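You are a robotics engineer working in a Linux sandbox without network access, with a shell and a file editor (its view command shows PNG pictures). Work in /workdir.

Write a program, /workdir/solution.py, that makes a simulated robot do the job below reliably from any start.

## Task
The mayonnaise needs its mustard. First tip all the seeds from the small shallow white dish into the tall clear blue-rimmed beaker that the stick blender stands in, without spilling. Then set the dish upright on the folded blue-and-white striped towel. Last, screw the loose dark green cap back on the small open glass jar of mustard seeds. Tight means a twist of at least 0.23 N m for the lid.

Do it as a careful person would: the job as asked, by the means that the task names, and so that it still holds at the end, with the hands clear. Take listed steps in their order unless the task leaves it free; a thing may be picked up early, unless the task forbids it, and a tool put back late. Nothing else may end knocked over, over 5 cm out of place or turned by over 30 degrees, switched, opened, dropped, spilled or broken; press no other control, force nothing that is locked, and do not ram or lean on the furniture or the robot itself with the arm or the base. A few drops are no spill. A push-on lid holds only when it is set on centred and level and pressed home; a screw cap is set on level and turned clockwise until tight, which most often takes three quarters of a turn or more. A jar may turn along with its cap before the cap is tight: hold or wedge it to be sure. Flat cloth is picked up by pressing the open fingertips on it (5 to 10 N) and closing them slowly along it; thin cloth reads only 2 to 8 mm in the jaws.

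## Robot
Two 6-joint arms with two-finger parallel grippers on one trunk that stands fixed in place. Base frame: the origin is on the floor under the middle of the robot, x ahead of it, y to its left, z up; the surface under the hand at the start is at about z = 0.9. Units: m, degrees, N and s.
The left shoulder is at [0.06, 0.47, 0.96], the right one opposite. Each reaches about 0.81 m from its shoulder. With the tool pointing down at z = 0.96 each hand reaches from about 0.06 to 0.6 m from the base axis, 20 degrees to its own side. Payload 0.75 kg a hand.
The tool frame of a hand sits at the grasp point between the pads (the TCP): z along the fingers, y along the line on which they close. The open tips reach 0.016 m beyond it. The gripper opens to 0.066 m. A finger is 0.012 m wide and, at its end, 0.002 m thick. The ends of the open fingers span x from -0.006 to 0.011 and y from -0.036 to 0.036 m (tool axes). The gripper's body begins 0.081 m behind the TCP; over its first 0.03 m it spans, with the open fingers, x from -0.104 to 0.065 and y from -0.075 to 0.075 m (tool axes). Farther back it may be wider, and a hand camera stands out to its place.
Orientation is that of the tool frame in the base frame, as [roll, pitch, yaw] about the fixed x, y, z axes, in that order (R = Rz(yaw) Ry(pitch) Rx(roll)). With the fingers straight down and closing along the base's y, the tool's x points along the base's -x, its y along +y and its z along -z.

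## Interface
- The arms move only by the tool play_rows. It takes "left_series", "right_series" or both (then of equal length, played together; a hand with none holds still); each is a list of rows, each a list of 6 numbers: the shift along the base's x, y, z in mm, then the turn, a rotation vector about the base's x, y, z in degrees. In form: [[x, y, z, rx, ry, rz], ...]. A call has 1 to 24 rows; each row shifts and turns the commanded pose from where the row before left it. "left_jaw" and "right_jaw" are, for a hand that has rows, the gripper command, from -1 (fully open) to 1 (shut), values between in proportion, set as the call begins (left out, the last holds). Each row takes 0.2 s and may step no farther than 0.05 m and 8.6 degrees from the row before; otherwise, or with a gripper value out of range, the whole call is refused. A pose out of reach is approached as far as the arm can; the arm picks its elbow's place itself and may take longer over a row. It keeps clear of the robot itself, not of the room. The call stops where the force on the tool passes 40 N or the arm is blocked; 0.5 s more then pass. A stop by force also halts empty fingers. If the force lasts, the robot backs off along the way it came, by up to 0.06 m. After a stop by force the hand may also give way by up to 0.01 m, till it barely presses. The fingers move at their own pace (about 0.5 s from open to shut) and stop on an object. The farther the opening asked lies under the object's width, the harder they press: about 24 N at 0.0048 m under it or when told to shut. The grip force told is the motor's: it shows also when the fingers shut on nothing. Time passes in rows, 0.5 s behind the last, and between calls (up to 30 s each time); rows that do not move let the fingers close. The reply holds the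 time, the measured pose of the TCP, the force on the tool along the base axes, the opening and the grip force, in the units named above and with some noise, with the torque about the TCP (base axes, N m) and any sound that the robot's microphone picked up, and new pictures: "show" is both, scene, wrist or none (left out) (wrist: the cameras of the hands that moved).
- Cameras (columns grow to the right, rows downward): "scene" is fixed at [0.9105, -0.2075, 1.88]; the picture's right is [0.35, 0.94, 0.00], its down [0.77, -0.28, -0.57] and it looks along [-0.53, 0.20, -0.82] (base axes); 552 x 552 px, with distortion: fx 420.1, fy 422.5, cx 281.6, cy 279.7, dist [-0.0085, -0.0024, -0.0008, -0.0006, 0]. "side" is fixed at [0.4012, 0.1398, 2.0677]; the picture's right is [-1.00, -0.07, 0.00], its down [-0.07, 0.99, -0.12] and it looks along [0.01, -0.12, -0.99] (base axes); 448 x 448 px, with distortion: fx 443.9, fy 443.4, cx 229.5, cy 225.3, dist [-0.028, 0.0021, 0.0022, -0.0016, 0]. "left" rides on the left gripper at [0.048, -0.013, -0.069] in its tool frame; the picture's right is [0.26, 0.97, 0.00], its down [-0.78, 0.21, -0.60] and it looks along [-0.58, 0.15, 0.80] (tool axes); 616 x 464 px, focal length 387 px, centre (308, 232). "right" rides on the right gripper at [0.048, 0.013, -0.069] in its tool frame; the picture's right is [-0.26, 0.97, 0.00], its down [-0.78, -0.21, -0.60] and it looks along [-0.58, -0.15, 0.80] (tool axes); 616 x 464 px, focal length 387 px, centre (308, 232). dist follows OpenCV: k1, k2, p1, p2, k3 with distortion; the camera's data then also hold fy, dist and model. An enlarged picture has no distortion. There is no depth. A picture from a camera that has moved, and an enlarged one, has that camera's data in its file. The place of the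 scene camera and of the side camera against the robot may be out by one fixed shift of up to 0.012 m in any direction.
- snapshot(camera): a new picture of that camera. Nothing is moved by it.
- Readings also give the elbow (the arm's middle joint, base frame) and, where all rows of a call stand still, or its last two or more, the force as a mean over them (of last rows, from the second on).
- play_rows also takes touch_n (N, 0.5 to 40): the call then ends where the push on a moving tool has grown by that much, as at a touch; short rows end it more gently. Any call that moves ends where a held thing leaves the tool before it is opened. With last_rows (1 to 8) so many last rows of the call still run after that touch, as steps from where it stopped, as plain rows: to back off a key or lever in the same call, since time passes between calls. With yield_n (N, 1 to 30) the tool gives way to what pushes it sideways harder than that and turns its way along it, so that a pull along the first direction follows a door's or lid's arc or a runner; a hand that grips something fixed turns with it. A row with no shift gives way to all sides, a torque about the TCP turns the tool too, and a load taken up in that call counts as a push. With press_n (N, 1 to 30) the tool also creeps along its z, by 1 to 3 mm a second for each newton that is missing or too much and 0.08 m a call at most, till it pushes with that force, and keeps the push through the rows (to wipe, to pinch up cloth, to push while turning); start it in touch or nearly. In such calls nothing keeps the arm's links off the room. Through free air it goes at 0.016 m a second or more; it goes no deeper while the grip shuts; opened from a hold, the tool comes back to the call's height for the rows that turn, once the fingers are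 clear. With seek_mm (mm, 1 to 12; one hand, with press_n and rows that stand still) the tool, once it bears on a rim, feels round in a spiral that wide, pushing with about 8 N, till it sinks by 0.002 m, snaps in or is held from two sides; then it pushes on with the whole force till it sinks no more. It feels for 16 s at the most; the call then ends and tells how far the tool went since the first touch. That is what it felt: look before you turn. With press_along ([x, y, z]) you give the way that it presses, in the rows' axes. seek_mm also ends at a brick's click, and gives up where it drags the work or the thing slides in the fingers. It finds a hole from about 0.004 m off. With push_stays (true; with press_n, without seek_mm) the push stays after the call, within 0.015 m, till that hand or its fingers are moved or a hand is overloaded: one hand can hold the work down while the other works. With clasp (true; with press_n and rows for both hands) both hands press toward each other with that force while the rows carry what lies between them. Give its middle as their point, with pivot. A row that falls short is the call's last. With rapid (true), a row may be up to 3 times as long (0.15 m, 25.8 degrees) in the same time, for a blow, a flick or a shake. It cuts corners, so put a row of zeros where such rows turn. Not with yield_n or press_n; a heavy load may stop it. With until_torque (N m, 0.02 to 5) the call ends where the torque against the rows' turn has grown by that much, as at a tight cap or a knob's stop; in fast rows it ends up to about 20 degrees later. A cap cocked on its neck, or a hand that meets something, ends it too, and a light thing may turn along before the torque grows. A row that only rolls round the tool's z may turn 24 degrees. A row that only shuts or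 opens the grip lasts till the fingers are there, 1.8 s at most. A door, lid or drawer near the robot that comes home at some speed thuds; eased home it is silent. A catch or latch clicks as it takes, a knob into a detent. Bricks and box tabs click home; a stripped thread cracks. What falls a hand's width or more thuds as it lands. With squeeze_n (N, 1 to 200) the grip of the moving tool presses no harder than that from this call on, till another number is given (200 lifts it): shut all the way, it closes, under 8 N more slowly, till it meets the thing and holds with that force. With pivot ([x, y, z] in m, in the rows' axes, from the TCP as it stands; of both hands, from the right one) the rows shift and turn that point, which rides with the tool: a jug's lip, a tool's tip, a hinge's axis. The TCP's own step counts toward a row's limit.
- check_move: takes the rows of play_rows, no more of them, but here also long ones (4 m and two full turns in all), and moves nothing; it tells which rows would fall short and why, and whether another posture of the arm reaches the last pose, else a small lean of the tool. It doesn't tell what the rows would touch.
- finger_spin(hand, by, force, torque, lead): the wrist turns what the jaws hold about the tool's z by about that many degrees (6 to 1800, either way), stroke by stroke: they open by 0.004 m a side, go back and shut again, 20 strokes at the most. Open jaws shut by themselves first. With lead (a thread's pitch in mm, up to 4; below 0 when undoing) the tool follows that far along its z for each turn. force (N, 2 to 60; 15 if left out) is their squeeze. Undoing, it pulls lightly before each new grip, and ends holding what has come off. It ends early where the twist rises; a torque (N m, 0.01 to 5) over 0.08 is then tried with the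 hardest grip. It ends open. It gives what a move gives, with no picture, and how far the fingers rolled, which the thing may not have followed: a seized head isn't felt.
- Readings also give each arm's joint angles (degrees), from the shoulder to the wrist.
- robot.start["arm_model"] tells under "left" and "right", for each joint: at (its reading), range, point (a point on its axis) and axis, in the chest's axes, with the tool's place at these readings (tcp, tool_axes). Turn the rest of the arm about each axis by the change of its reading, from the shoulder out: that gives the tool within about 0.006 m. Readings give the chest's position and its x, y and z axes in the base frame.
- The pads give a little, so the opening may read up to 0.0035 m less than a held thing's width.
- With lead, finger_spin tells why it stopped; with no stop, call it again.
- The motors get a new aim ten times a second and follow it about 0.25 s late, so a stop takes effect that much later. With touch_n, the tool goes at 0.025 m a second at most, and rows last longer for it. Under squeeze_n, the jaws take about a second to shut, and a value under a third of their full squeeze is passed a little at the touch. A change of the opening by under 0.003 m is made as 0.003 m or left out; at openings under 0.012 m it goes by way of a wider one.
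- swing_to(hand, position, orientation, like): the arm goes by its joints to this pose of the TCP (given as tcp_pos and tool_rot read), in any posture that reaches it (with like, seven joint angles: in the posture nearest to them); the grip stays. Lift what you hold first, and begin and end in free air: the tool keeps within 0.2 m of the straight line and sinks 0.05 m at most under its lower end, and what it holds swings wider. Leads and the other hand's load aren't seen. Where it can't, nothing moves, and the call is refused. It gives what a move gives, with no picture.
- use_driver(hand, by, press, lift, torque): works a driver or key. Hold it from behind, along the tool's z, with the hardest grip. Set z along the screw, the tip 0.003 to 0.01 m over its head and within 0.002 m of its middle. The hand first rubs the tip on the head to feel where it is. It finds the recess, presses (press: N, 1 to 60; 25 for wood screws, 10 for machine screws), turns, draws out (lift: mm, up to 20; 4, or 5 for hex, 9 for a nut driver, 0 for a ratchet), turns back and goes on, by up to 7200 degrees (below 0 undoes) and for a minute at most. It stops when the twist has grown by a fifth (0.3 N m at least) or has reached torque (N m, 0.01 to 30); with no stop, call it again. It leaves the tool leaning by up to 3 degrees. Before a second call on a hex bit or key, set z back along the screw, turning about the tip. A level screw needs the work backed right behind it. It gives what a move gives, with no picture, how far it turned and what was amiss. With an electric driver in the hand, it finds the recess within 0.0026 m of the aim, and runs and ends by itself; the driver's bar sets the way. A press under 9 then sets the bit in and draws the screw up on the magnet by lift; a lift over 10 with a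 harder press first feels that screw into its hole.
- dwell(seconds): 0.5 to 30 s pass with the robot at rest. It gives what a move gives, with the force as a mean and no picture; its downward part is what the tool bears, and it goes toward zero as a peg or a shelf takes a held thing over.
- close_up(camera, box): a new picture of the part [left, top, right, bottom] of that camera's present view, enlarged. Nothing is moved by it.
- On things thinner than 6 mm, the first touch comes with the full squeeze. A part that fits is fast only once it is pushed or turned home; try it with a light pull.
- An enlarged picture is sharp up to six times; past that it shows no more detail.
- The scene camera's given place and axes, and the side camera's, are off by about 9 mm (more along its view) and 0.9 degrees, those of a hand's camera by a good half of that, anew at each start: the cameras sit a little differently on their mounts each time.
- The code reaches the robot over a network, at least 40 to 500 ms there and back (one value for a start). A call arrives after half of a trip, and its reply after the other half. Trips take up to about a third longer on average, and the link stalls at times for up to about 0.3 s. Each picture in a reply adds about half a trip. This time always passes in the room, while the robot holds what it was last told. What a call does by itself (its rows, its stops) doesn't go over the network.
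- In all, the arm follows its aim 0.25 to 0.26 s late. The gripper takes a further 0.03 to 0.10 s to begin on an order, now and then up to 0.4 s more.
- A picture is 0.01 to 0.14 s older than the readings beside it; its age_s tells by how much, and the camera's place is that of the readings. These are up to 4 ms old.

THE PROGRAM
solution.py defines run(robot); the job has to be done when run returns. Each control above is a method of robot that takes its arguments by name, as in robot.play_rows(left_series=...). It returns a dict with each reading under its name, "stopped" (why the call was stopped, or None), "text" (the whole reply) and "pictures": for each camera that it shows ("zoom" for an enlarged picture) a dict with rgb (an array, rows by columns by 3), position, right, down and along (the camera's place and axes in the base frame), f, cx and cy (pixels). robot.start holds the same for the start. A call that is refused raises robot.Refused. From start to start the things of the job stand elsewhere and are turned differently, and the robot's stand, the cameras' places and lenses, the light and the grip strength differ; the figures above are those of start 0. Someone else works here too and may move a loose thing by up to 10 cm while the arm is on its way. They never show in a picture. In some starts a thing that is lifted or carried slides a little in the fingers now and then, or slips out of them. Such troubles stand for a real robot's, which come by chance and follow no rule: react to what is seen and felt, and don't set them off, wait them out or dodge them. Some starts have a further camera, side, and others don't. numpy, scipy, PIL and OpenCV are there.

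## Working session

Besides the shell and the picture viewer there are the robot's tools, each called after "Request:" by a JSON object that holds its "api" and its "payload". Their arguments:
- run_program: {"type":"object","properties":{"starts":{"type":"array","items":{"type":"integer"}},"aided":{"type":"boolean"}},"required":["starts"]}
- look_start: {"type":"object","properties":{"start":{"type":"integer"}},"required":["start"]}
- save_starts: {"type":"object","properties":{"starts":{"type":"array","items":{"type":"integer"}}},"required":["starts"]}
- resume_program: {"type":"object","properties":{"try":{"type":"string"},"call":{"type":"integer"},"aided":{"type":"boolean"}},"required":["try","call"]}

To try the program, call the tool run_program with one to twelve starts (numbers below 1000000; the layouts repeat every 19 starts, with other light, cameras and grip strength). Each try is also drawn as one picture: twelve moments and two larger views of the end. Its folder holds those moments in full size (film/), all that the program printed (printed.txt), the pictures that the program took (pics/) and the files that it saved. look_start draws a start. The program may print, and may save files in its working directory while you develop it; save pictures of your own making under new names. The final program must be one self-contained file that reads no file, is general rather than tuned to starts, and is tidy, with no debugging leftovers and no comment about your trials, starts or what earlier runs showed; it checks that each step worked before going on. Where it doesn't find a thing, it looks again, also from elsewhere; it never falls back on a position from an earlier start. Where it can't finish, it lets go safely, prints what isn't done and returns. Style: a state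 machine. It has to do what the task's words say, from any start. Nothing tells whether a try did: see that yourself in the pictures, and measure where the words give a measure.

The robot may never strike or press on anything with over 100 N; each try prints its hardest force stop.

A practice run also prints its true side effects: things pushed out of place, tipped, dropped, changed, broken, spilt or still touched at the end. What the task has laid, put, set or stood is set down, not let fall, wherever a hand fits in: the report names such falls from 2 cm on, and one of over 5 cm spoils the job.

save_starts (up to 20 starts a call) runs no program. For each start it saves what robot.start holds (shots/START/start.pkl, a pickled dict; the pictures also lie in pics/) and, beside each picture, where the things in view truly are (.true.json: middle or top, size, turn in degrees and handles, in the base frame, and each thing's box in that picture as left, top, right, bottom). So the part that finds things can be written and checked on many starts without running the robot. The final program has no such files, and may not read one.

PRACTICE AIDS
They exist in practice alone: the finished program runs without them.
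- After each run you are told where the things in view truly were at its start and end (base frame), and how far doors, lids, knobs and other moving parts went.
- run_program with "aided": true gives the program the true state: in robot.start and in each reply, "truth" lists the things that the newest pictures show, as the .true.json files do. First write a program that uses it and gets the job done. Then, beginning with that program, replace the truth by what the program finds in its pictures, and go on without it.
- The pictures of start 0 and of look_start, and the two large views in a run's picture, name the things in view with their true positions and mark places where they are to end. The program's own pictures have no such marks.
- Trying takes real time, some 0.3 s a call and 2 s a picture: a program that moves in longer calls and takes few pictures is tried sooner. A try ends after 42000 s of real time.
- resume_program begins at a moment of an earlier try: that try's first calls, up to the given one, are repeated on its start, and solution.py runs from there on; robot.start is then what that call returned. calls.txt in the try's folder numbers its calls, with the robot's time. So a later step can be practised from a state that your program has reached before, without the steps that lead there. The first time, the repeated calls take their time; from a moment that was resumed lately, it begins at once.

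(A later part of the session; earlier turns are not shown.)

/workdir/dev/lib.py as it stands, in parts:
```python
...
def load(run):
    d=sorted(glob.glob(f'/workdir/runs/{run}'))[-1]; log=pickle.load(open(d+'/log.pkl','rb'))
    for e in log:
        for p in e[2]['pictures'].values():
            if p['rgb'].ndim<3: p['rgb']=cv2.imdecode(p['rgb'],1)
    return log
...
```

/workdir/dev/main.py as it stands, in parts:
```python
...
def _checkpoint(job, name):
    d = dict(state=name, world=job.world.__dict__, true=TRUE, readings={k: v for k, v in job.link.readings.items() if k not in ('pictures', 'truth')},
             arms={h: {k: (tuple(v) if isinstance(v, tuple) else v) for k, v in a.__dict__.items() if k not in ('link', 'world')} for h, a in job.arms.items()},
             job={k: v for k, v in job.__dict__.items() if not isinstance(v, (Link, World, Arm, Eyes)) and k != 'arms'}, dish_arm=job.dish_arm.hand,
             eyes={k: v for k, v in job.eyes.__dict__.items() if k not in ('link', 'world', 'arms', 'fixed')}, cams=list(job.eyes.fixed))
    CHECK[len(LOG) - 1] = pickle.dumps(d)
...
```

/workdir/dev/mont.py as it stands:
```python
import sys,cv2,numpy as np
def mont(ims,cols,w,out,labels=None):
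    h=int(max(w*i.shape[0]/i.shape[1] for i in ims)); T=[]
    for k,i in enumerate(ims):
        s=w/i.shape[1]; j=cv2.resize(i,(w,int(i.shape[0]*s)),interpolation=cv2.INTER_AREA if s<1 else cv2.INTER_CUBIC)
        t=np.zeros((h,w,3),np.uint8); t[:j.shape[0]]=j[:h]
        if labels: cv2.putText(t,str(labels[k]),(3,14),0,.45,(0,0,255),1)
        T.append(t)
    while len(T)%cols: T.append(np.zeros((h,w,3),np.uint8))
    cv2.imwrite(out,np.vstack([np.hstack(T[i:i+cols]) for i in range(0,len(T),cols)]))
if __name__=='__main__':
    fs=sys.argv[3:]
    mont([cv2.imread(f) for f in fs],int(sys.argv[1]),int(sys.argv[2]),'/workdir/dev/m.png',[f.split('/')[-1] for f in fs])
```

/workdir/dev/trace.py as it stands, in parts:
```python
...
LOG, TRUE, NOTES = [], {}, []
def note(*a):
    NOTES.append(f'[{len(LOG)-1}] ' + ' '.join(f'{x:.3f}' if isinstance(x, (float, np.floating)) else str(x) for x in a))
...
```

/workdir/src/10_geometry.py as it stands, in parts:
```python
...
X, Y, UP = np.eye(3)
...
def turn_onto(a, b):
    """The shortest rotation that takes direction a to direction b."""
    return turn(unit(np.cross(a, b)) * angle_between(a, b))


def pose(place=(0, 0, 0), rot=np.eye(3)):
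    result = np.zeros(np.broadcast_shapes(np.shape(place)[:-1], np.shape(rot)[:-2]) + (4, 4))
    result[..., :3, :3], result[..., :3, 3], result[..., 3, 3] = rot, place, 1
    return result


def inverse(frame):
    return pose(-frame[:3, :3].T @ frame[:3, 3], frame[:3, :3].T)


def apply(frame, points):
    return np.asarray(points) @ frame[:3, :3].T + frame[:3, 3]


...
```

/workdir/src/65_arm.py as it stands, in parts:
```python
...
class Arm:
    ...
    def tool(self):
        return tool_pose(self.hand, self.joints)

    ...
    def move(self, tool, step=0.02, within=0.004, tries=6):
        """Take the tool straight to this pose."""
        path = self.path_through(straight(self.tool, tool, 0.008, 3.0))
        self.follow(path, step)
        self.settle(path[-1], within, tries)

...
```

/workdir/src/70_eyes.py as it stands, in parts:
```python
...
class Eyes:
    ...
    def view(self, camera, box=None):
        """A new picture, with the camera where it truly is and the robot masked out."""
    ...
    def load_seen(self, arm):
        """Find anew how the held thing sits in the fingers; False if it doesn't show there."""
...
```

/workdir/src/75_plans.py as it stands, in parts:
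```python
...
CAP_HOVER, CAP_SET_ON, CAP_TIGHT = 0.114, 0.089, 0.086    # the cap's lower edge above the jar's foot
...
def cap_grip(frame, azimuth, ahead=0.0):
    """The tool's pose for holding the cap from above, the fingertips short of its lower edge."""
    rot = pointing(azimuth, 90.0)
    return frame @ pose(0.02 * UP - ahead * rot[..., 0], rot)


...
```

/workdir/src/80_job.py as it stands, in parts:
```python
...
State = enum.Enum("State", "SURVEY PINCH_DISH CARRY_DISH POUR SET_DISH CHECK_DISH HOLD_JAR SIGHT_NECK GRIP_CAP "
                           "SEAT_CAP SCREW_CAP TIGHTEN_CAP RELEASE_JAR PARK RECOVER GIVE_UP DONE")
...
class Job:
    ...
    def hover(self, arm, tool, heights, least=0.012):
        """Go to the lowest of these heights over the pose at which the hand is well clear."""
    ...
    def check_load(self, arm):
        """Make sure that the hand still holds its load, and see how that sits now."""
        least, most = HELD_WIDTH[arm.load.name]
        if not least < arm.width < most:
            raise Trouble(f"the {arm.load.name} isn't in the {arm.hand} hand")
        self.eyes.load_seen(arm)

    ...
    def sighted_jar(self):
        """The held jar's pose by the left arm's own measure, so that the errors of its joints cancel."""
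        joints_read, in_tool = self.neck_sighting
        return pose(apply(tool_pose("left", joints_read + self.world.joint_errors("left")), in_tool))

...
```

```bash
cd /workdir; cat src/50_world.py src/60_room.py src/65_arm.py
```

```text
# --------------------------------------------------------------------------------------
# What is known: one Kalman filter over the joints' and cameras' errors and the things' places
# --------------------------------------------------------------------------------------

THINGS = ("dish", "jar", "cap", "beaker", "towel")
# The radius and the height that each thing takes up.
FOOTPRINT = {"dish": (0.043, 0.03), "jar": (0.022, 0.104), "cap": (0.02, 0.018), "beaker": (0.056, 0.155),
             "towel": (0.1, TOWEL_HEIGHT)}
TILT_DOUBT = {"dish": 1.0, "jar": 0.5, "cap": 2.0, "beaker": 0.8, "towel": 30.0}
POSTURE_DOUBT = np.array([0.05, 0.1, 0.1, 0.3, 0.3, 0.3])


class World:
    def __init__(self):
        camera = [0.008] * 3 + [0.55] * 3
        joints = [0.8, 0.4, 0.4, 3.0, 2.0, 3.2]
        blocks = {"left": joints, "right": joints, "scene": camera, "side": camera, "counter": [0.004]}
        blocks.update({name: [1.0, 1.0] for name in THINGS})
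        ends = np.cumsum([len(doubts) for doubts in blocks.values()])
        self.part = {key: slice(end - len(blocks[key]), end) for key, end in zip(blocks, ends)}
        self.state = np.zeros(ends[-1])
        self.doubt = np.diag(np.concatenate(list(blocks.values())) ** 2)
        self.mount, self.last_posture = {}, {}
        self.frames = {}
        self.front = self.free_depth = 0.0
        self.leans = np.arange(-180.0, 180.0, 4.0)
        self.lean_votes = np.zeros(len(self.leans))
        for hand in HANDS:
            # However the joints err, the fingertips lie within some millimetres of their reading.
            working = pose(SHOULDER[hand] + 0.5 * X, pointing(0, 90))
            slopes = tool_slopes(hand, postures(hand, working)[0])[:3] / 0.004
            block = self.part[hand]
            self.doubt[block, block] = np.linalg.inv(np.linalg.inv(self.doubt[block, block]) + slopes.T @ slopes)

    @property
    def counter_z(self):
        return COUNTER_Z + self.state[self.part["counter"]][0]

    @property
    def blender_azimuth(self):
        return self.leans[gaussian_filter1d(self.lean_votes, 2, mode="wrap").argmax()]

    def place(self, name):
        return self.frames[name][:3, 3].copy()

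    def support(self, name, place):
        """How far above the counter the thing stands at that place."""
        if name == "towel" or "towel" not in self.frames:
            return 0.0
        return TOWEL_HEIGHT * (norm((place - self.place("towel"))[:2]) < TOWEL_SIDE / 2)

    def gaps_round(self, name, places):
        """How much bare counter would be left round the thing at each of these places."""
        gaps = [places[..., 0] - self.front - 0.015, self.free_depth - 0.025 - places[..., 0]]
        gaps += [norm((places - self.place(other))[..., :2]) - FOOTPRINT[other][0]
                 for other in self.frames if other != name]
        return np.min(gaps, axis=0) - FOOTPRINT[name][0]

    def joint_errors(self, hand):
        return self.state[self.part[hand]]

    def camera_frame(self, view, state=None):
        errors = (self.state if state is None else state)[self.part[view.camera]]
        if view.camera in HANDS:
            return tool_pose(view.camera, view.joints_read + errors) @ self.mount[view.camera]
        return nudged(view.given, errors)

    def set_moved(self, name, frame):
        self.frames[name] = frame
        self.doubt = self._loosened(name)

    def change_posture(self, hand, joints_read):
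        """An arm errs a little differently in each posture."""
        travel = min(np.abs(joints_read - self.last_posture.get(hand, joints_read)).max() / 60, 2)
        self.doubt[self.part[hand], self.part[hand]] += np.diag(POSTURE_DOUBT ** 2) * travel
        self.last_posture[hand] = joints_read

    def seems_moved(self, name, view, fit):
        sighting = self._sighting(name, view, fit)
        return self._surprise(self.doubt, *sighting) > self._surprise(self._loosened(name), *sighting) + 11

    def take_in(self, name, view, fit, moved):
        """Learn from a sighting of a thing that stands upright; False if it can't be that."""
        doubt = self._loosened(name) if moved else self.doubt
        miss, slopes, noise = self._sighting(name, view, fit)
        surprise = self._surprise(doubt, miss, slopes, noise)
        if surprise > 45:
            return False
        gain = doubt @ slopes.T @ np.linalg.inv(slopes @ doubt @ slopes.T + noise * max(1, surprise / 10))
        self.state = self.state - gain @ miss
        doubt = doubt - gain @ slopes @ doubt
        self.doubt = (doubt + doubt.T) / 2
        view.frame = self.camera_frame(view)
        self.frames[name] = pose(np.r_[self.state[self.part[name]], self.counter_z + self.support(name, fit.place)])
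        if name != "beaker":
            self.free_depth = max(self.free_depth, self.place(name)[0] + 0.09)
        return True

    def _sighting(self, name, view, fit):
        """How the sighting differs from what is known, how that depends on the state, and its noise."""
        seen, raised = inverse(view.frame) @ fit.frame, self.support(name, fit.place)

        def misses(state):
            frame = self.camera_frame(view, state) @ seen
            foot = np.r_[state[self.part[name]], COUNTER_Z + raised + state[self.part["counter"]]]
            return np.r_[frame[:3, 3] - foot, np.degrees([-frame[1, 2], frame[0, 2]])]

        miss = misses(self.state)
        slopes = np.column_stack([(misses(self.state + d) - miss) * 1e4 for d in 1e-4 * np.eye(len(self.state))])
        return miss, slopes, self._noise(name, view, fit, raised)

    @staticmethod
    def _surprise(doubt, miss, slopes, noise):
        return miss @ np.linalg.solve(slopes @ doubt @ slopes.T + noise, miss)

    def _loosened(self, name):
        doubt = self.doubt.copy()
        doubt[self.part[name], self.part[name]] += np.eye(2)
        return doubt

    @staticmethod
    def _noise(name, view, fit, raised):
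        vague = np.diag(np.array([0.2, 0.2, 0.2, 30, 30, 1]) ** -2.0)
        noise = np.linalg.inv(fit.information + vague)[:5, :5]
        height = PATCHES[name][0]
        sight = fit.place + height * UP - view.frame[:3, 3]
        wobble = 0.2 if view.camera in HANDS else 0.03
        tilt = TILT_DOUBT[name] + 3 * (raised > 0)
        sources = [np.r_[0.01 * sight / max(fit.shown, 0.2) ** 2, 0, 0], np.r_[0, 0, 0.003 * (raised > 0), 0, 0]]
        for axis in np.eye(3):
            sources += [np.r_[0.0007 * axis, 0, 0],
                        wobble * np.r_[np.radians(np.cross(axis, sight)), axis[:2]],
                        tilt * np.r_[np.radians(np.cross(axis, -height * UP)), axis[:2]]]
        return noise + np.array(sources).T @ np.array(sources)


# --------------------------------------------------------------------------------------
# Clearance. Bodies are sets of balls, each a row of x, y, z and radius.
# --------------------------------------------------------------------------------------

# A finger in tool axes, with y counted outward from the jaw's face.
FINGER_BALLS = np.array([(4, 3, 11, 6), (3, 5, -3, 10), (1, 10, -23, 16), (0, 16, -46, 22), (0, 16, -66, 23)]) / 1000
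PALM_BALLS = np.array([(x, y, -101, 22) for x in (-15, 15) for y in (-55, -20, 20, 55)]
                      + [(x, y, z, 15) for x, z in ((-96, -111), (-78, -119)) for y in (-10, 10)]
                      + [(-50, 0, -130, 24), (0, 0, -140, 35), (0, 0, -190, 38)]) / 1000
CAMERA_BALL = {"left": (0.052, -0.014, -0.075, 0.016), "right": (0.052, 0.014, -0.075, 0.016)}
CLUTTER_HEIGHT = 0.12

# A held thing, with its pose in the tool frame as last seen and as it was taken.
Load = collections.namedtuple("Load", "name frame taken", defaults=[None])


def balls(centres, radius):
    return np.concatenate([centres, np.broadcast_to(radius, centres.shape[:-1])[..., None]], -1)


LOAD_BALLS = {"dish": np.vstack([balls(ring(0.035, 0.022, 16), 0.009), balls(ring(0.02, 0.009, 8), 0.01)]),
              "jar": balls(np.outer([0.022, 0.05, 0.082], UP), 0.023),
              "cap": balls(ring(0.01, 0.009, 6), 0.01)}


def hand_balls(hand, width, load=None):
    """The hand with what it holds, in tool axes."""
    finger = FINGER_BALLS + [0, width / 2, 0, 0]
    parts = [finger, finger * [1, -1, 1, 1], PALM_BALLS, CAMERA_BALL[hand]]
    if load is not None:
        parts.append(balls(apply(load.frame, LOAD_BALLS[load.name][:, :3]), LOAD_BALLS[load.name][:, 3]))
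    return np.vstack(parts)


def arm_balls(hand, q, body):
    """The hand's body and the forearm, for each posture."""
    tool, elbow = tool_pose(hand, q), elbow_place(hand, q)[..., None, :]
    centres = body[:, :3] @ tool[..., :3, :3].swapaxes(-1, -2) + tool[..., None, :3, 3]
    wrist = tool[..., None, :3, 3] - WRIST_TO_TCP * tool[..., None, :3, 2]
    forearm = elbow + np.linspace(0, 0.85, 7)[:, None] * (wrist - elbow)
    return np.concatenate([balls(centres, body[:, 3]), balls(forearm, 0.04)], -2)


class Room:
    """What one arm has to keep clear of. Behind the things of the job the counter counts as crowded."""

    def __init__(self, world, hand, body, other_arm, ignore=()):
        self.hand, self.body, self.floor, self.back = hand, body, world.counter_z, world.free_depth
        standing = {name: (*world.place(name)[:2], *FOOTPRINT[name]) for name in world.frames}
        self.posts = np.array([post for name, post in standing.items() if name not in ignore]).reshape(-1, 4)
        self.balls = other_arm
        if "beaker" in standing:
            self.balls = np.vstack([other_arm, balls(*blender_spheres(world.place("beaker"), world.blender_azimuth))])

    def clearance(self, q):
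        """The smallest gap round the arm in each posture. The counter's height is known best."""
        mine = arm_balls(self.hand, q, self.body)
        height = mine[..., 2] - self.floor
        gaps = np.minimum(height + 0.008, self._gap(self.back - mine[..., 0], height - CLUTTER_HEIGHT))
        for x, y, radius, top in self.posts:
            gaps = np.minimum(gaps, self._gap(np.hypot(mine[..., 0] - x, mine[..., 1] - y) - radius, height - top))
        for ball in self.balls:
            gaps = np.minimum(gaps, norm(mine[..., :3] - ball[:3]) - ball[3])
        return (gaps - mine[..., 3]).min(-1)

    def cost(self, q, least=0.006):
        """Strain and nearness for each posture; infinite where it is out of reach or too near."""
        cost = strain(q)
        reached = np.isfinite(cost)
        gap = self.clearance(q[reached])
        cost[reached] += np.where(gap > least, 4 * np.exp((least - gap) / 0.008), np.inf)
        return cost

    def route(self, start, goal):
        """A way through free air by the joints, raised as far as needed; None if there is none."""
        ends = self.clearance(np.array([start, goal]))
        best, best_gap = None, -0.012
        for rise, fall in sorted(itertools.product((0, 7, 14, 24, 36), repeat=2), key=sum):
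            over = [start - rise * np.eye(6)[1], goal - fall * np.eye(6)[1]]
            path = np.vstack([joint_line(a, b) for a, b in zip([start] + over, over + [goal]) if np.any(a != b)]
                             or [goal])
            tips = tool_pose(self.hand, path)[:, :3, 3]
            along = np.r_[0, np.cumsum(norm(np.diff(tips, axis=0)))]
            wanted = np.minimum(np.minimum(ends[0] + 0.15 * along, ends[1] + 0.15 * (along[-1] - along)), 0.035)
            gap = (self.clearance(path) - wanted).min()
            if gap > -0.003:
                return path
            if gap > best_gap:
                best, best_gap = path, gap
        return best

    @staticmethod
    def _gap(beside, above):
        return np.hypot(np.maximum(beside, 0), np.maximum(above, 0)) + np.minimum(np.maximum(beside, above), 0)


# --------------------------------------------------------------------------------------
# Moving an arm. Paths are planned in the joints, so that their friction can be made up for.
# --------------------------------------------------------------------------------------

SLACK = np.array([0.12, 0.82, 0.30, 0.10, 0.13, 0.08])    # how far a joint trails its aim
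JITTER = np.array([0.07, 0.09, 0.12, 0.2, 0.15, 0.25])    # errors too small to be corrected
STILL = [0.0] * 6


class Trouble(Exception):
    """A step did not go as planned."""


class Link:
    """The robot with its latest readings."""

    def __init__(self, robot):
        self.robot, self.readings = robot, robot.start

    def call(self, control, **arguments):
        try:
            reply = getattr(self.robot, control)(**arguments)
        except self.robot.Refused as refusal:
            raise Trouble(f"{control} was refused: {refusal}") from refusal
        if "left_tcp_pos" in reply:
            self.readings = reply
        return reply


def joints_near(hand, q, tool):
    """The posture close to q that puts the tool exactly there."""
    weights = np.array([1000, 1000, 1000, 3, 3, 3.0])
    slopes = tool_slopes(hand, q) * weights[:, None]
    miss = change_between(tool_pose(hand, q), tool) * weights
    return q + np.linalg.solve(slopes.T @ slopes + 0.3 * np.eye(6), slopes.T @ miss)


def paced(hand, path, step):
    """The path in even rows of at most that length, with shorter ones at both ends."""
    tools = tool_pose(hand, path)
    changes = np.array([change_between(a, b) for a, b in zip(tools, tools[1:])])
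    rows = np.max([norm(changes[:, :3]), norm(changes[:, 3:]) / 200, np.abs(np.diff(path, axis=0)).max(1) / 270],
                  axis=0) / step
    along = np.r_[0, np.cumsum(rows + 1e-9)]
    shares = np.r_[0, 0.4, np.ones(int(along[-1] + 0.2)), 0.4].cumsum()
    return np.column_stack([np.interp(shares / shares[-1] * along[-1], along, joint) for joint in path.T])


class Arm:
    def __init__(self, hand, link, world):
        self.hand, self.link, self.world = hand, link, world
        self.aim = self.rest = self.joints_read
        self.trailing = np.zeros(6)
        self.load = None

    def reading(self, name):
        return np.array(self.link.readings[f"{self.hand}_{name}"])

    @property
    def tool_read(self):
        return pose(self.reading("tcp_pos"), Rotation.from_euler("xyz", self.reading("tool_rot"), True).as_matrix())

    @property
    def joints_read(self):
        rough = np.delete(self.reading("joint angles"), 2) * JOINT_SENSE[self.hand]
        return joints_near(self.hand, rough, self.tool_read)

    @property
    def joints(self):
        return self.joints_read + self.world.joint_errors(self.hand)

    @property
    def tool(self):
        return tool_pose(self.hand, self.joints)

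    @property
    def width(self):
        return float(self.reading("width"))

    def balls(self, load=None):
        return arm_balls(self.hand, self.joints, hand_balls(self.hand, self.width, load))

    def take(self, name, in_hand):
        self.load = Load(name, in_hand, in_hand)

    def play(self, rows, opening=None, **options):
        if opening is not None:
            options[f"{self.hand}_jaw"] = float(np.clip(1 - 2 * opening / FULL_OPENING, -1, 1))
        return self.link.call("play_rows", **{f"{self.hand}_series": rows}, **options)

    def set_jaws(self, opening, **options):
        self.play([STILL] * 6, opening, **options)

    def lose_aim(self):
        """After the robot has moved the aim by itself, all that is known is where the arm stands."""
        self.aim, self.trailing = self.joints_read, np.zeros(6)

    def follow(self, path, step=0.03, pause=2, **options):
        """Go through these postures. A stop is trouble unless the options ask for one; then it is returned."""
        rows = []
        for move in np.diff(paced(self.hand, np.vstack([self.joints, path]), step), axis=0):
            taken_up = (np.sign(move) - self.trailing) * ramp(np.abs(move), 0.01, 0.03)
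            before = tool_pose(self.hand, self.aim)
            self.aim, self.trailing = self.aim + move + taken_up * SLACK, self.trailing + taken_up
            row = change_between(before, tool_pose(self.hand, self.aim)) * [1000, 1000, 1000, 1, 1, 1]
            parts = int(max(norm(row[:3]) / 49, norm(row[3:]) / 8.4)) + 1
            rows += [(row / parts).tolist()] * parts
        rows += [STILL] * pause
        for first in range(0, len(rows), 24):
            stopped = self.play(rows[first:first + 24], **options)["stopped"]
            if stopped:
                self.lose_aim()
                if "touch_n" in options or "until_torque" in options:
                    return stopped
                raise Trouble(f"the {self.hand} arm was stopped: {stopped}")
        return None

    def settle(self, q, within, tries=6):
        """Creep up on the posture until the tool is that close to its place."""
        for _ in range(tries):
            miss = change_between(self.tool, tool_pose(self.hand, q))
            if norm(miss[:3]) < within and norm(miss[3:]) < 500 * within:
                return
            self.follow([np.where(np.abs(q - self.joints) > JITTER, q, self.joints)], 0.01, pause=3)

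    def path_through(self, tools):
        path = joint_path(self.hand, self.joints, tools)
        if path is None:
            raise Trouble(f"the {self.hand} arm can't reach that far")
        return path

    def move(self, tool, step=0.02, within=0.004, tries=6):
        """Take the tool straight to this pose."""
        path = self.path_through(straight(self.tool, tool, 0.008, 3.0))
        self.follow(path, step)
        self.settle(path[-1], within, tries)

    def travel(self, room, q, within=0.004):
        """Take the arm through free air to this posture."""
        path = room.route(self.joints, q)
        if path is None:
            raise Trouble(f"the {self.hand} arm has no free way")
        self.follow(path)
        self.settle(q, within)
```

```bash
cd /workdir; cat src/70_eyes.py src/75_plans.py; cat dev/trace.py dev/main.py dev/resume.py
```

```text
# --------------------------------------------------------------------------------------
# Looking
# --------------------------------------------------------------------------------------

LEAST_COLOUR = {"dish": 0.3, "jar": 0.25, "cap": 0.5, "beaker": 0.15, "towel": 0.0}
ROCKING = {"dish": 3.0, "cap": 1.5}    # degrees by which a held thing may lean against a finger
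LEAST_MATCH = {"dish": 0.85, "jar": 0.7, "cap": 0.8, "beaker": 0.65, "towel": 0.8}


class Eyes:
    def __init__(self, link, world, arms):
        self.link, self.world, self.arms = link, world, arms
        views = {camera: View(picture, camera) for camera, picture in link.readings["pictures"].items()}
        self.fixed = {camera: views[camera] for camera in ("scene", "side") if camera in views}
        self.nominal = {hand: inverse(arms[hand].tool_read) @ views[hand].given for hand in HANDS}
        self.dish_is_empty = False
        world.front = max(counter_front(view) for view in self.fixed.values())

    def calibrate(self, arm):
        shots = []
        for opening in (0.05, FULL_OPENING):
            arm.set_jaws(opening, show="wrist")
            shots.append((View(self.link.readings["pictures"][arm.hand]), arm.width))
        mount, share = camera_mount(arm.hand, self.nominal[arm.hand], shots)
        self.world.mount[arm.hand] = mount
        return share

    def view(self, camera, box=None):
        """A new picture, with the camera where it truly is and the robot masked out."""
        if box is None:
            view = View(self.link.call("snapshot", camera=camera)["pictures"][camera], camera)
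        else:
            view = View(self.link.call("close_up", camera=camera, box=box)["pictures"]["zoom"], camera)
        if camera in HANDS:
            tool_read = view.given @ inverse(self.nominal[camera])
            view.joints_read = joints_near(camera, self.arms[camera].joints_read, tool_read)
            self.world.change_posture(camera, view.joints_read)
        view.frame = self.world.camera_frame(view)
        for hand, arm in self.arms.items():
            if hand == camera:
                hide_fingers(view, hand, self.tool_of(view), arm.width)
            else:
                view.hide_balls(arm.balls())
        return view

    def tool_of(self, view):
        return view.frame @ inverse(self.world.mount[view.camera])

    def enlarged(self, camera, point, radius):
        """The part of a fixed camera's view round that point; None if it lies outside."""
        whole = self.fixed[camera]
        whole.frame = self.world.camera_frame(whole)
        middle = whole.project(point)
        if np.any(middle < 5) or np.any(middle > whole.size - 5):
            return None
        half = int(np.clip(radius * whole.scale_at(point), whole.size[0] / 12, whole.size[1] / 3))
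        middle = np.clip(middle.astype(int), half, whole.size - half)
        return self.view(camera, np.r_[middle - half, middle + half].tolist())

    def sighted(self, name, view, guess, doubt):
        """Whether the view shows the thing standing near the guess. The world learns from it."""
        world, known = self.world, name in self.world.frames
        if name == "towel":
            fit = towel_fit(view, guess)
        else:
            fit = fitted(view, SHAPES[name], pose([*guess[:2], world.counter_z + world.support(name, guess)]), doubt)
        if known and norm(fit.place - world.place(name)) < 0.015:
            alike = fit.match > 0.6 and fit.shown > 0.3
        else:
            emptied = name == "dish" and self.dish_is_empty
            alike = (fit.match > LEAST_MATCH[name] - 0.08 * known and fit.shown > 0.5
                     and (emptied or colour_share(view, name, fit.frame) >= LEAST_COLOUR[name]))
        if not alike:
            return False
        moved = not known or world.seems_moved(name, view, fit)
        if moved and known and view.camera in HANDS:
            # The arm may err instead; a fixed camera can tell.
            moved = not self.spot(name)
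        if not world.take_in(name, view, fit, moved):
            return False
        if name == "beaker":
            world.lean_votes += blender_votes(view, world.place(name), world.leans)
        return True

    def guesses(self, name, view):
        """Where to look for the thing: where it was last, then where its colours show."""
        places = likely_places(view, name, self.world.counter_z, 5)
        if name not in self.world.frames:
            return places
        last = self.world.place(name)
        return [last] + [place for place in places if 0.015 < norm(place - last) < 0.2]

    def spot(self, name, cameras=1):
        """Look for the thing with the fixed cameras, until so many of them have seen it."""
        seen = 0
        for camera in self.fixed:
            whole = self.view(camera)
            for guess in self.guesses(name, whole)[:1 if seen else None]:
                radius, height = FOOTPRINT[name]
                view = whole if name == "towel" else self.enlarged(camera, guess + 0.7 * height * UP, 0.06 + radius)
                if view is not None and self.sighted(name, view, guess, 0.035):
                    seen += 1
                    break
            if seen == cameras:
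                break
        return seen > 0

    def glance(self, arm, name, doubt=0.025):
        """Look for the thing with the hand's camera, from where the hand is."""
        view = self.view(arm.hand)
        if arm.load is not None and arm.load.name != name:
            outline = view.project(SHAPES[arm.load.name].body(self.tool_of(view) @ arm.load.frame))
            view.hide(cv2.convexHull(outline.astype(np.float32)))
        return any(self.sighted(name, view, guess, doubt) for guess in self.guesses(name, view))

    def load_seen(self, arm):
        """Find anew how the held thing sits in the fingers; False if it doesn't show there."""
        view, name = self.view(arm.hand), arm.load.name
        tool = self.tool_of(view)
        fit = fitted_in_hand(view, SHAPES[name], tool @ arm.load.taken, tool @ pose(FINGERTIP), ROCKING[name])
        if fit.match < 0.4 or fit.shown < 0.1:
            return False
        arm.load = arm.load._replace(frame=inverse(tool) @ fit.frame)
        return True


# --------------------------------------------------------------------------------------
# Plans: choices of posture, weighed by strain, nearness to things and the way there
# --------------------------------------------------------------------------------------

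ALL_ROUND = np.arange(-180.0, 180.0, 10.0)
WALL_SLOPE, PINCH_DEPTH, PINCH_OPENING = 74.0, 0.012, 0.024
CAP_HOVER, CAP_SET_ON, CAP_TIGHT = 0.114, 0.089, 0.086    # the cap's lower edge above the jar's foot
STROKE, THREAD_PITCH = 120.0, 0.003
POUR_TILTS = np.linspace(0.0, 116.0, 9)


def ranked(cost, count):
    """The indices of the lowest finite costs."""
    order = np.argsort(cost, axis=None)[:count]
    return [np.unravel_index(i, cost.shape) for i in order if np.isfinite(cost.flat[i])]


def detour(q, start):
    return np.nan_to_num(np.abs(q - start)).sum(-1) / 400


def lookout(room, mount, point, start, distance=0.2):
    """A posture that shows the point from above, between the fingers; None if there is none."""
    sight = unit(FINGERTIP + 0.005 * UP - mount[:3, 3])
    swing, dip, roll = np.meshgrid([-25.0, 0, 25], np.arange(30.0, 95, 10), np.arange(-150.0, 151, 30))
    rot = pointing(azimuth_of(point - SHOULDER[room.hand]) + swing, dip, roll)
    q = postures(room.hand, pose(point - rot @ (mount[:3, 3] + distance * sight), rot))[0]
    cost = room.cost(q, 0.02) + detour(q, start) + np.abs(np.degrees(np.arcsin(-rot[..., 2, :] @ sight)) - 58) / 20
    return next((q[i] for i in ranked(cost, 1)), None)


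def rim_grip(side, lean):
    """The tool's pose in the dish's frame for a pinch on the rim, with the hand's camera on the upper side."""
    down = about(1, WALL_SLOPE) @ X
    y = side * np.cross(down, Y)
    z = np.cos(np.radians(lean)) * down + side * np.sin(np.radians(lean)) * Y
    rot = np.column_stack([np.cross(y, z), y, z])
    return pose([-0.0408, side * lean / 8000, 0.03] + PINCH_DEPTH * down - rot @ FINGERTIP, rot)


RIM_GRIPS = [(rim_grip(side, lean), dislike) for side, lean, dislike in
             ((1, 35, 0.0), (-1, 35, 0.5), (1, 15, 1.0), (-1, 15, 1.5))]


def pinch_depth(in_hand):
    """How far below the rim the fingertips hold the dish."""
    return SHAPES["dish"].height - apply(inverse(in_hand), FINGERTIP)[2]


def pouring(world, lip, azimuth, tilt, rise):
    """Poses of the dish, tilted toward the azimuth, with that point of its rim over the beaker's free side."""
    rot = about(2, azimuth) @ about(1, tilt) @ about(2, -lip)
    belly = np.array([(-0.018, 0, -0.03), (-0.009, 0, -0.022), (-0.002, 0, -0.013), (0.001, 0, -0.002)])
    hang = -(about(1, tilt)[..., 2, :] @ belly.T).min(-1)
    aim = world.place("beaker") - 0.017 * heading(world.blender_azimuth) - 0.008 * heading(azimuth)
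    aim = aim + (SHAPES["beaker"].height + rise + hang)[..., None] * UP
    return pose(aim - (rot @ (0.0415 * heading(lip) + 0.03 * UP)[..., None])[..., 0], rot)


def ways_to_pour(world, room, in_hand):
    """Joint paths from level to tipped out, each with its cost, best first."""
    lip, azimuth, rise, tilt = np.meshgrid(np.arange(-110.0, 111, 10), ALL_ROUND, [0.018, 0.03], POUR_TILTS,
                                           indexing="ij")
    q = postures(room.hand, pouring(world, lip, azimuth, tilt, rise) @ inverse(in_hand))[0]
    q[~(in_range(q).all(-1) & (np.abs(np.diff(q, axis=-2)).max((-1, -2)) < 40))] = np.nan
    cost = (room.cost(q) + 50 * rise + ramp(np.abs(lip), 70, 110)).max(-1)
    ways = []
    for i in ranked(cost, 12):
        fine = np.linspace(0, POUR_TILTS[-1], 30)
        dishes = pouring(world, lip[i][0], azimuth[i][0], fine, rise[i][0])
        ways.append((cost[i], postures(room.hand, dishes @ inverse(in_hand))[0]))
    return ways


def level_carry(room, in_hand, start, goal):
    """A joint path between two postures on which the held thing stays upright; None if there is none."""
    first, last = tool_pose(room.hand, np.array([start, goal])) @ in_hand
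    first = pose(first[:3, 3], turn_onto(first[:3, 2], UP) @ first[:3, :3])
    height = max(first[2, 3], last[2, 3]) + 0.01
    for inward, early in itertools.product((0.0, 0.04, 0.1), (0.0, 0.5)):
        over = nudged(first, np.r_[inward * unit(SHOULDER[room.hand] - first[:3, 3]),
                                   early * change_between(first, last)[3:]])
        over[2, 3] = height
        frames = straight(first, over, 0.012, 4.0) + straight(over, last, 0.012, 4.0)
        path = joint_path(room.hand, start, frames @ inverse(in_hand))
        if path is not None and np.abs(path[-1] - goal).max() < 1:
            gaps = room.clearance(path)
            if gaps.min() > min(gaps[0] - 0.001, 0.01):
                return path
    return None


def ways_to_pinch(room, place, grip, start):
    """Postures that pinch the dish standing there with this grip, each with its cost, best first."""
    heights = np.array([0.0, 0.02, 0.05])[:, None] * UP
    q = postures(room.hand, pose(place + heights, about(2, ALL_ROUND)[:, None]) @ grip)[0]
    q[np.abs(np.diff(q, axis=1)).max((1, 2)) > 40] = np.nan
    cost = room.cost(q).max(-1) + 0.3 * detour(q[:, 0], start)
    return [(cost[i], q[i][0]) for i in ranked(cost, 10)]


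def way_to_set_down(room, places, in_hand, start):
    """The posture a little over the first of these places that the held thing can be stood on, and the place."""
    heights = np.array([0.012, 0.04])[:, None] * UP
    for place in places:
        q = postures(room.hand, pose(place + heights, about(2, ALL_ROUND)[:, None]) @ inverse(in_hand))[0]
        q[np.abs(q[:, 1] - q[:, 0]).max(1) > 40] = np.nan
        for i in ranked(room.cost(q).max(-1) + detour(q[:, 1], start), 1):
            return q[i][1], place
    return None, None


def jar_grip(place, azimuth):
    """The tool's pose for holding the jar from the side, low enough to leave its neck to the other hand."""
    rot = pointing(azimuth, 10.0)
    return pose(place + 0.059 * UP - 0.004 * rot[..., 2], rot)


def before_jar(place, azimuth):
    return jar_grip(place - 0.065 * heading(azimuth) + 0.012 * UP, azimuth)


def ways_to_hold_jar(room, place, work_place):
    """The best sides from which to take and move the jar: the cost, the azimuth and the postures on the way."""
    azimuths = azimuth_of(place - SHOULDER[room.hand]) + np.arange(-45.0, 46, 7.5)
    tools = [before_jar(place, azimuths), jar_grip(place, azimuths), jar_grip(work_place, azimuths)]
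    q = postures(room.hand, np.stack(tools, 1))
    q[np.abs(np.diff(q, axis=2)).max((2, 3)) > 40] = np.nan
    cost = room.cost(q).max(-1) + np.nan_to_num(np.abs(q[..., 1, 3])) / 100
    return [(cost[i], azimuths[i[1]], q[i]) for i in ranked(cost, 3)]


def cap_grip(frame, azimuth, ahead=0.0):
    """The tool's pose for holding the cap from above, the fingertips short of its lower edge."""
    rot = pointing(azimuth, 90.0)
    return frame @ pose(0.02 * UP - ahead * rot[..., 0], rot)


def way_to_screw(room, jar):
    """The cost and the first azimuth of the stroke that has most room over the jar."""
    heights = np.array([CAP_TIGHT, CAP_HOVER])[:, None] * UP
    q = postures(room.hand, cap_grip(jar @ pose(heights), ALL_ROUND[:, None]))[0]
    cost = room.cost(q).max(-1)
    cost = np.max([np.roll(cost, k) for k in range(int(STROKE / 10) + 1)], axis=0)
    return next(((cost[i], ALL_ROUND[i]) for i in ranked(cost, 1)), (np.inf, None))


def way_to_reach_cap(room, frame, start, above):
    """The cost and the azimuth of the best grip on a cap in this pose, coming from so far above it."""
    heights = np.array([0.0, above])[:, None] * UP
    q = postures(room.hand, cap_grip(frame @ pose(heights), ALL_ROUND[:, None]))[0]
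    cost = room.cost(q).max(-1) + detour(q[:, 0], start)
    return next(((cost[i], ALL_ROUND[i]) for i in ranked(cost, 1)), (np.inf, None))



# ---- development tracing (not part of the final program) ----
import pickle, time, traceback
np.set_printoptions(precision=4, suppress=True, linewidth=200)
NAMES = dict(dish='dish of mustard seeds', jar='mustard seed jar', cap='lid', beaker='blending beaker', towel='folded tea towel')
LOG, TRUE, NOTES = [], {}, []
def note(*a):
    NOTES.append(f'[{len(LOG)-1}] ' + ' '.join(f'{x:.3f}' if isinstance(x, (float, np.floating)) else str(x) for x in a))
def _truth(r):
    t = r.get('truth')
    if t:
        if isinstance(t, dict):
            t = t.get('things') or [x for v in t.values() for x in (v['things'] if isinstance(v, dict) else v)]
        for x in t:
            for k, n in NAMES.items():
                if x['name'] == n: TRUE[k] = x
_init = Link.__init__
def _i(self, robot):
    _init(self, robot); LOG.append(['start', {}, robot.start, {}]); _truth(robot.start)
Link.__init__ = _i
_call = Link.call
def _c(self, control, **k):
    r = _call(self, control, **k); LOG.append([control, k, r, {}]); _truth(r)
    if r.get('stopped'): note('STOPPED', control, r['stopped'])
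    for line in r['text'].split('\n'):
        if 'sound' in line or 'heard' in line: note('SOUND', line)
    return r
Link.call = _c
def finish():
    for e in LOG:
        e[2] = dict(e[2]); e[2]['pictures'] = {c: dict(p, rgb=cv2.imencode('.png', np.asarray(p['rgb']))[1]) for c, p in (e[2].get('pictures') or {}).items()}
    pickle.dump(LOG, open('log.pkl', 'wb')); open('notes.txt', 'w').write('\n'.join(NOTES) + '\n')

def _fmt(n):
    t = TRUE.get(n)
    return f"{t['centre']} yaw {t['yaw']:.0f} tilt {t.get('tilt')}" if t else ''
def _wrap(cls, name, before=None, after=None):
    f = getattr(cls, name)
    def g(self, *a, **k):
        if before: before(self, *a, **k)
        r = f(self, *a, **k)
        if after: after(self, r, *a, **k)
        return r
    setattr(cls, name, g)
for _s in State:
    if hasattr(Job, _s.name.lower()): _wrap(Job, _s.name.lower(), lambda self, _n=_s.name: (note('=====', _n, 't', self.link.readings['clock']), _checkpoint(self, _n)))
FITS = []
CHECK = {}
def _checkpoint(job, name):
    d = dict(state=name, world=job.world.__dict__, true=TRUE, readings={k: v for k, v in job.link.readings.items() if k not in ('pictures', 'truth')},
             arms={h: {k: (tuple(v) if isinstance(v, tuple) else v) for k, v in a.__dict__.items() if k not in ('link', 'world')} for h, a in job.arms.items()},
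             job={k: v for k, v in job.__dict__.items() if not isinstance(v, (Link, World, Arm, Eyes)) and k != 'arms'}, dish_arm=job.dish_arm.hand,
             eyes={k: v for k, v in job.eyes.__dict__.items() if k not in ('link', 'world', 'arms', 'fixed')}, cams=list(job.eyes.fixed))
    CHECK[len(LOG) - 1] = pickle.dumps(d)
def _restore(robot, blob):
    global FIRST_STATE
    d = pickle.loads(blob)
    class R:
        Refused = robot.Refused
        def __getattr__(s, k): return getattr(robot, k)
    r = R(); r.start = dict(d['readings'], pictures={c: robot.snapshot(camera=c)['pictures'][c] for c in d['cams'] + ['left']})
    r.start['pictures']['right'] = r.start['pictures']['left']
    job = Job(r); job.world.__dict__.update(d['world']); job.__dict__.update(d['job']); job.eyes.__dict__.update(d['eyes']); TRUE.update(d['true'])
    for h, a in job.arms.items():
        a.__dict__.update(d['arms'][h]); a.load = a.load and Load(*a.load)
    job.dish_arm = job.arms[d['dish_arm']]; FIRST_STATE = State[d['state']]
    note('RESUMED; extra calls', len(d['cams']) + 1)
    return job
BLOB = None
_fitted, _towel_fit = fitted, towel_fit
def fitted(view, shape, guess, *a):
    f = _fitted(view, shape, guess, *a); FITS.append(f)
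    LOG[-1][3].setdefault('fits', []).append(([n for n, s in SHAPES.items() if s is shape][0], view.frame.copy(), guess, a, f.frame, f.match, f.shown)); LOG[-1][3]['free'] = cv2.imencode('.png', (view.free * 255).astype(np.uint8))[1]
    return f
_fih = fitted_in_hand
def fitted_in_hand(view, shape, guess, *a):
    f = _fih(view, shape, guess, *a); FITS.append(f)
    LOG[-1][3].setdefault('fits', []).append(([n for n, s in SHAPES.items() if s is shape][0], view.frame.copy(), guess, a, f.frame, f.match, f.shown)); LOG[-1][3]['free'] = cv2.imencode('.png', (view.free * 255).astype(np.uint8))[1]
    return f
def towel_fit(view, guess):
    f = _towel_fit(view, guess); FITS.append(f); return f
_STACK = []; _CHI = [0]
def _t_before(self, name, view, fit, moved):
    _CHI[0] = f"chi {self._surprise(self._loosened(name) if moved else self.doubt, *self._sighting(name, view, fit)):.0f}" + (' MOVED' if moved and name in self.frames else '')
_wrap(World, 'take_in', _t_before)
def _s_after(self, r, name, view, guess, doubt):
    f = FITS[_STACK.pop()]; t = TRUE.get(name)
    p = self.world.place(name) if r else f.place
    note('see' if r else '  no', name, view.camera, f'm{f.match:.2f} s{f.shown:.2f} c{colour_share(view, name, f.frame):.2f}', ((p[:2] - t['centre'][:2]) * 1e3).round(1) if t else p.round(3), _CHI[0]); _CHI[0] = ''
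_wrap(Eyes, 'sighted', lambda *a: _STACK.append(len(FITS)), _s_after)
def _l_after(self, r, arm, view=None):
    f = FITS[-1]; n = arm.load.name; w = arm.tool @ arm.load.frame
    note('held' if r else 'NOT held', n, f'm{f.match:.2f} s{f.shown:.2f} w{arm.width*1e3:.1f} F{arm.reading("grip_force"):.0f}', f'depth {pinch_depth(arm.load.frame)*1e3:.1f}' if n == 'dish' else (arm.load.frame[:3, 3] * 1e3).round(1), apply(w, SHAPES[n].height / 2 * UP).round(3), f'tilt {angle_between(w[:3, 2], UP):.0f} |', _fmt(n))
_wrap(Eyes, 'load_seen', None, _l_after)
def _c_after(self, r):
    f = FITS[-1]; j = self.sighted_jar()[:3, 3]
    note('on jar' if r is not None else 'NOT on jar', f'm{f.match:.2f} s{f.shown:.2f}', ((f.place - j) * 1e3).round(1), f'tilt {angle_between(f.axis, UP):.1f} turned {self.turned:.0f} |', _fmt('cap'), _fmt('jar'))
_wrap(Job, 'cap_on_jar', None, _c_after)
_wrap(Eyes, 'calibrate', None, lambda self, r, arm: note('mount', arm.hand, r))
_print = print
def print(*a): note('PRINT', *a); _print(*a)
_run = run
def run(robot):
    try: _restore(robot, BLOB).run() if BLOB else _run(robot)
    except Exception: note(traceback.format_exc()); _print('CRASH')
    note('END', *[f'\n   {n} {_fmt(n)}' for n in THINGS if n in TRUE])
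    finish(); pickle.dump(CHECK, open('check.pkl', 'wb'))
import sys,pickle,glob,base64,zlib
d=sorted(glob.glob('/workdir/runs/'+sys.argv[1]))[-1]; C=pickle.load(open(d+'/check.pkl','rb'))
ks=[k for k,b in C.items() if pickle.loads(b)['state']==sys.argv[2]]; k=ks[int(sys.argv[3]) if len(sys.argv)>3 else 0]
open('/workdir/solution.py','a').write(f"\nimport base64,zlib\nBLOB=zlib.decompress(base64.b64decode({base64.b64encode(zlib.compress(C[k]))!r}))\n"); print(d.split('/')[-1],'call',k,'of',ks)
```

```bash
cd /workdir; cat src/35_handcam.py; cat dev/build.sh dev/ov.py dev/lib.py; head -5 runs/013_start9/calls.txt; wc -l runs/013_start9/calls.txt
```

```text
# --------------------------------------------------------------------------------------
# The hand cameras' true places on the tools, from the fingers' outlines
# --------------------------------------------------------------------------------------

# Corners along a finger's outline, in tool axes, with y counted outward from the jaw's face.
FINGER_OUTLINE = np.array([[12.65, 9.87, -4.0], [8.98, 0.31, 15.76], [-0.95, -0.12, 14.7],
                           [-13.35, 3.28, -20.0]]) / 1000
FINGER_REACH = {"left": 0.0011, "right": -0.0011}


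def finger_outline(hand, side, width):
    return (FINGER_OUTLINE + [0, width / 2, FINGER_REACH[hand]]) * [1, side, 1]


def hide_fingers(view, hand, tool, width):
    for side in (-1, 1):
        back, tip, heel, inner = view.project(apply(tool, finger_outline(hand, side, width)))
        outward, downward = 900 * unit(back - tip), 900 * unit(inner - heel)
        view.hide([tip + outward, tip, heel, heel + downward, heel + downward + outward])


def camera_mount(hand, nominal, shots):
    """The camera's pose in the tool frame from (view, opening) pairs, and the share of edges found."""
    spread = np.array([0.003, 0.003, 0.004, 0.3, 0.3, 0.3])
    shares = [np.linspace(0.08, 0.92, 14), np.linspace(0.25, 0.75, 6), np.linspace(0.08, 0.92, 20)]

    def outline(view, width, change):
        view.frame = nudged(nominal, change)
        pixels, normals = [], []
        for side in (-1, 1):
            corners = view.project(finger_outline(hand, side, width))
            for a, b, share in zip(corners, corners[1:], shares):
                pixels.append(a + share[:, None] * (b - a))
                normals.append(np.tile(unit(b - a)[::-1] * [-side, side], (len(share), 1)))
        return np.vstack(pixels), np.vstack(normals)

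    change = np.zeros(6)
    for reach in (55, 25, 8, 3):
        offsets, edges = np.arange(-reach, reach + 0.1, 0.5), []
        for view, width in shots:
            pixels, normals = outline(view, width, change)
            grey = across(blurred(view.grey, 0.8), pixels, normals, offsets)
            found, strength = peaks(np.gradient(grey, axis=1), offsets)
            edges.append((pixels + normals * found[:, None], strength > 0.035))

        def misses(scaled):
            result = [scaled]
            for (view, width), (targets, clear) in zip(shots, edges):
                pixels, normals = outline(view, width, scaled * spread)
                result.append(np.sum((pixels - targets) * normals, axis=1)[clear] / 0.5)
            return np.concatenate(result)

        solution = least_squares(misses, change / spread, loss="cauchy", f_scale=max(3, reach / 2))
        change = solution.x * spread
    return nudged(nominal, change), np.sum(np.abs(solution.fun[6:]) < 2) / (80 * len(shots))


#!/bin/bash
cd /workdir && cat src/*.py dev/trace.py dev/main.py $1 > solution.py && python -c "import solution"
# usage: ov.py cols width run:i,j,k run:i,j
exec(open('/workdir/dev/lib.py').read())
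ims,lab=[],[]
for a in sys.argv[3:]:
    r,ii=a.split(':'); log=load(r)
    for i in ii.split(','):
        raw=i.endswith('r'); i=int(i.rstrip('r')); ims.append(pics(log,[i])[0] if raw else overlay(log,i)); lab.append(f"{r.split('start')[1]}:{i}")
sheet(ims,int(sys.argv[1]),int(sys.argv[2]),lab)
import glob,sys,pickle,json
sys.path.insert(0,'/workdir/dev')
for _f in sorted(glob.glob('/workdir/src/*.py')): exec(compile(open(_f).read(),_f,'exec'))
from mont import mont
np.set_printoptions(precision=4,suppress=True,linewidth=200)
def rpose(r,h): return pose(r[h+'_tcp_pos'],Rotation.from_euler('xyz',r[h+'_tool_rot'],degrees=True).as_matrix())
def truth(s):
    T={}
    for f in glob.glob(f'/workdir/shots/{s%19}/pics/*.true.json'):
        for t in json.load(open(f))['things']: T[t['name']]=t
    return {k:np.array(T[n]['centre'][:2]+[.9]) for k,n in NAMES.items()}
NAMES=dict(dish='dish of mustard seeds',jar='mustard seed jar',cap='lid',beaker='blending beaker',towel='folded tea towel')
def hand_view(r,h,mount,key=None):
    t=rpose(r,h); v=View(r['pictures'][key or h],h); v.frame=t@mount; hide_fingers(v,h,t,r[h+'_width']); v.rgb=r['pictures'][key or h]['rgb']; return v
def mount_of(log,h):
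    r=log[0][2]; nom=inverse(rpose(r,h))@View(r['pictures'][h]).given
    sh=[(View(r['pictures'][h]),r[h+'_width']) for t,k,r in log if t in('start','width','home','over') and h in r['pictures'] and r[h+'_width']>.045]
    return camera_mount(h,nom,sh)
def draw(v,rgb,shape,frame,size=None):
    pts,n,e=shape.outline(v,frame); u=v.project(apply(frame,pts)); c=(u.min(0)+u.max(0))/2; q=max(np.ptp(u,axis=0))*.6; k=(size or 300)/2/q
    M=np.array([[k,0,-(c[0]-q)*k],[0,k,-(c[1]-q)*k]]); im=cv2.warpAffine(rgb[...,::-1].copy(),M,(size or 300,)*2,flags=cv2.INTER_CUBIC)
    for p,ee in zip(u[::2]*k+M[:,2],e[::2]): cv2.circle(im,(int(p[0]*16),int(p[1]*16)),14,(0,0,255) if ee<2 else (0,255,0),-1,cv2.LINE_AA,4)
    return im
def load(run):
    d=sorted(glob.glob(f'/workdir/runs/{run}'))[-1]; log=pickle.load(open(d+'/log.pkl','rb'))
    for e in log:
        for p in e[2]['pictures'].values():
            if p['rgb'].ndim<3: p['rgb']=cv2.imdecode(p['rgb'],1)
    return log
def sheet(ims,cols,width,labels=None):
    out=[]
    H=int(width*max(i.shape[0]/i.shape[1] for i in ims))
    for k,i in enumerate(ims):
        i=cv2.resize(np.ascontiguousarray(i[...,::-1]),(width,int(width*i.shape[0]/i.shape[1])),interpolation=cv2.INTER_AREA); i=np.pad(i,((0,H-i.shape[0]),(0,0),(0,0)))
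        if labels: cv2.putText(i,str(labels[k]),(3,14),0,.5,(0,0,255),1,cv2.LINE_AA)
        out.append(i)
    while len(out)%cols: out.append(out[0]*0)
    cv2.imwrite('/workdir/dev/m.png',np.vstack([np.hstack(out[i:i+cols]) for i in range(0,len(out),cols)]))
def pics(log,idx): return [list(log[i][2]['pictures'].values())[0]['rgb'] for i in idx]
def overlay(log,i,k=-1,mask=True):
    e=log[i]; p=list(e[2]['pictures'].values())[0]; im=p['rgb'].copy()
    if 'fits' not in e[3]: return im
    n,vf,g,a,fr,m,s=e[3]['fits'][k]; v=View(p); v.frame=vf
    if mask:
        free=cv2.imdecode(e[3]['free'],0); im[cv2.Canny(free,50,100)>0]=(0,255,255)
    pts,_,ed=SHAPES[n].outline(v,fr)
    for u,ee in zip(v.project(apply(fr,pts))[::2],ed[::2]): cv2.circle(im,tuple(np.clip(u,-999,9999).astype(int).tolist()),2,(255,0,0) if ee<2 else (0,200,0),-1)
    return im
def logged_view(log,i,k=0):
    e=log[i]; c,p=list(e[2]['pictures'].items())[0]; v=View(p,e[1].get('camera')); v.frame=e[3]['fits'][k][1]; v.free=cv2.imdecode(e[3]['free'],0).astype(np.float32)/255; v.rgb=p['rgb']; return v,e[3]['fits'][k][2]
1 2.1 s play_rows
2 4.5 s play_rows
3 6.9 s play_rows
4 9.7 s play_rows
5 10.1 s snapshot
276 runs/013_start9/calls.txt
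```

```bash
cd /workdir; cat > dev/e10.py <<'EOF'
def _seat(self):
    note('===== EXP'); _checkpoint(self,'SEAT_CAP'); arm=self.left; jar=self.sighted_jar()
    self.eyes.view('right')
    def at(h,off):
        held=arm.tool@arm.load.frame
        return pose(apply(jar,h*UP)+off,turn_onto(held[:3,2],UP)@held[:3,:3])@inverse(arm.load.frame)
    def st(t):
        self.eyes.load_seen(arm); NOTES.pop(); h=arm.tool@arm.load.frame; d=h[:3,3]-jar[:3,3]
        v=self.eyes.view('right'); LOG[-1][3]['st']=dict(cam=v.frame,cap=h,jarL=jar,jarR=self.right.tool@self.right.load.frame,tool=arm.tool,true=pickle.dumps(TRUE)); LOG[-1][3]['free'] = cv2.imencode('.png', (v.free * 255).astype(np.uint8))[1]
        note(t,(d*1e3).round(1),'lean',np.degrees(h[:2,2]).round(),'z in hand',(arm.load.frame[2,3]*1e3).round(1),'true',((np.array(TRUE['cap']['centre'])-TRUE['jar']['centre'])*1e3).round(),'jar',TRUE['jar']['centre'][:2])
    self.hover(arm,cap_grip(jar,self.stroke_start),CAP_HOVER+np.array([.002,.008]),.005); self.check_load(arm)
    st('hover')
    for ox,oy in [(0,0),(4,0),(-4,0),(0,4),(0,-4),(0,0)]:
        arm.move(at(.105,np.array([ox,oy,0])/1e3),.005,within=.001,tries=4); st(f'--- {ox},{oy} above')
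    return State.DONE
Job.seat_cap=_seat
EOF
dev/build.sh dev/e10.py; python dev/resume.py 012_start9 SIGHT_NECK
```

```text
012_start9 call 102 of [102]
```

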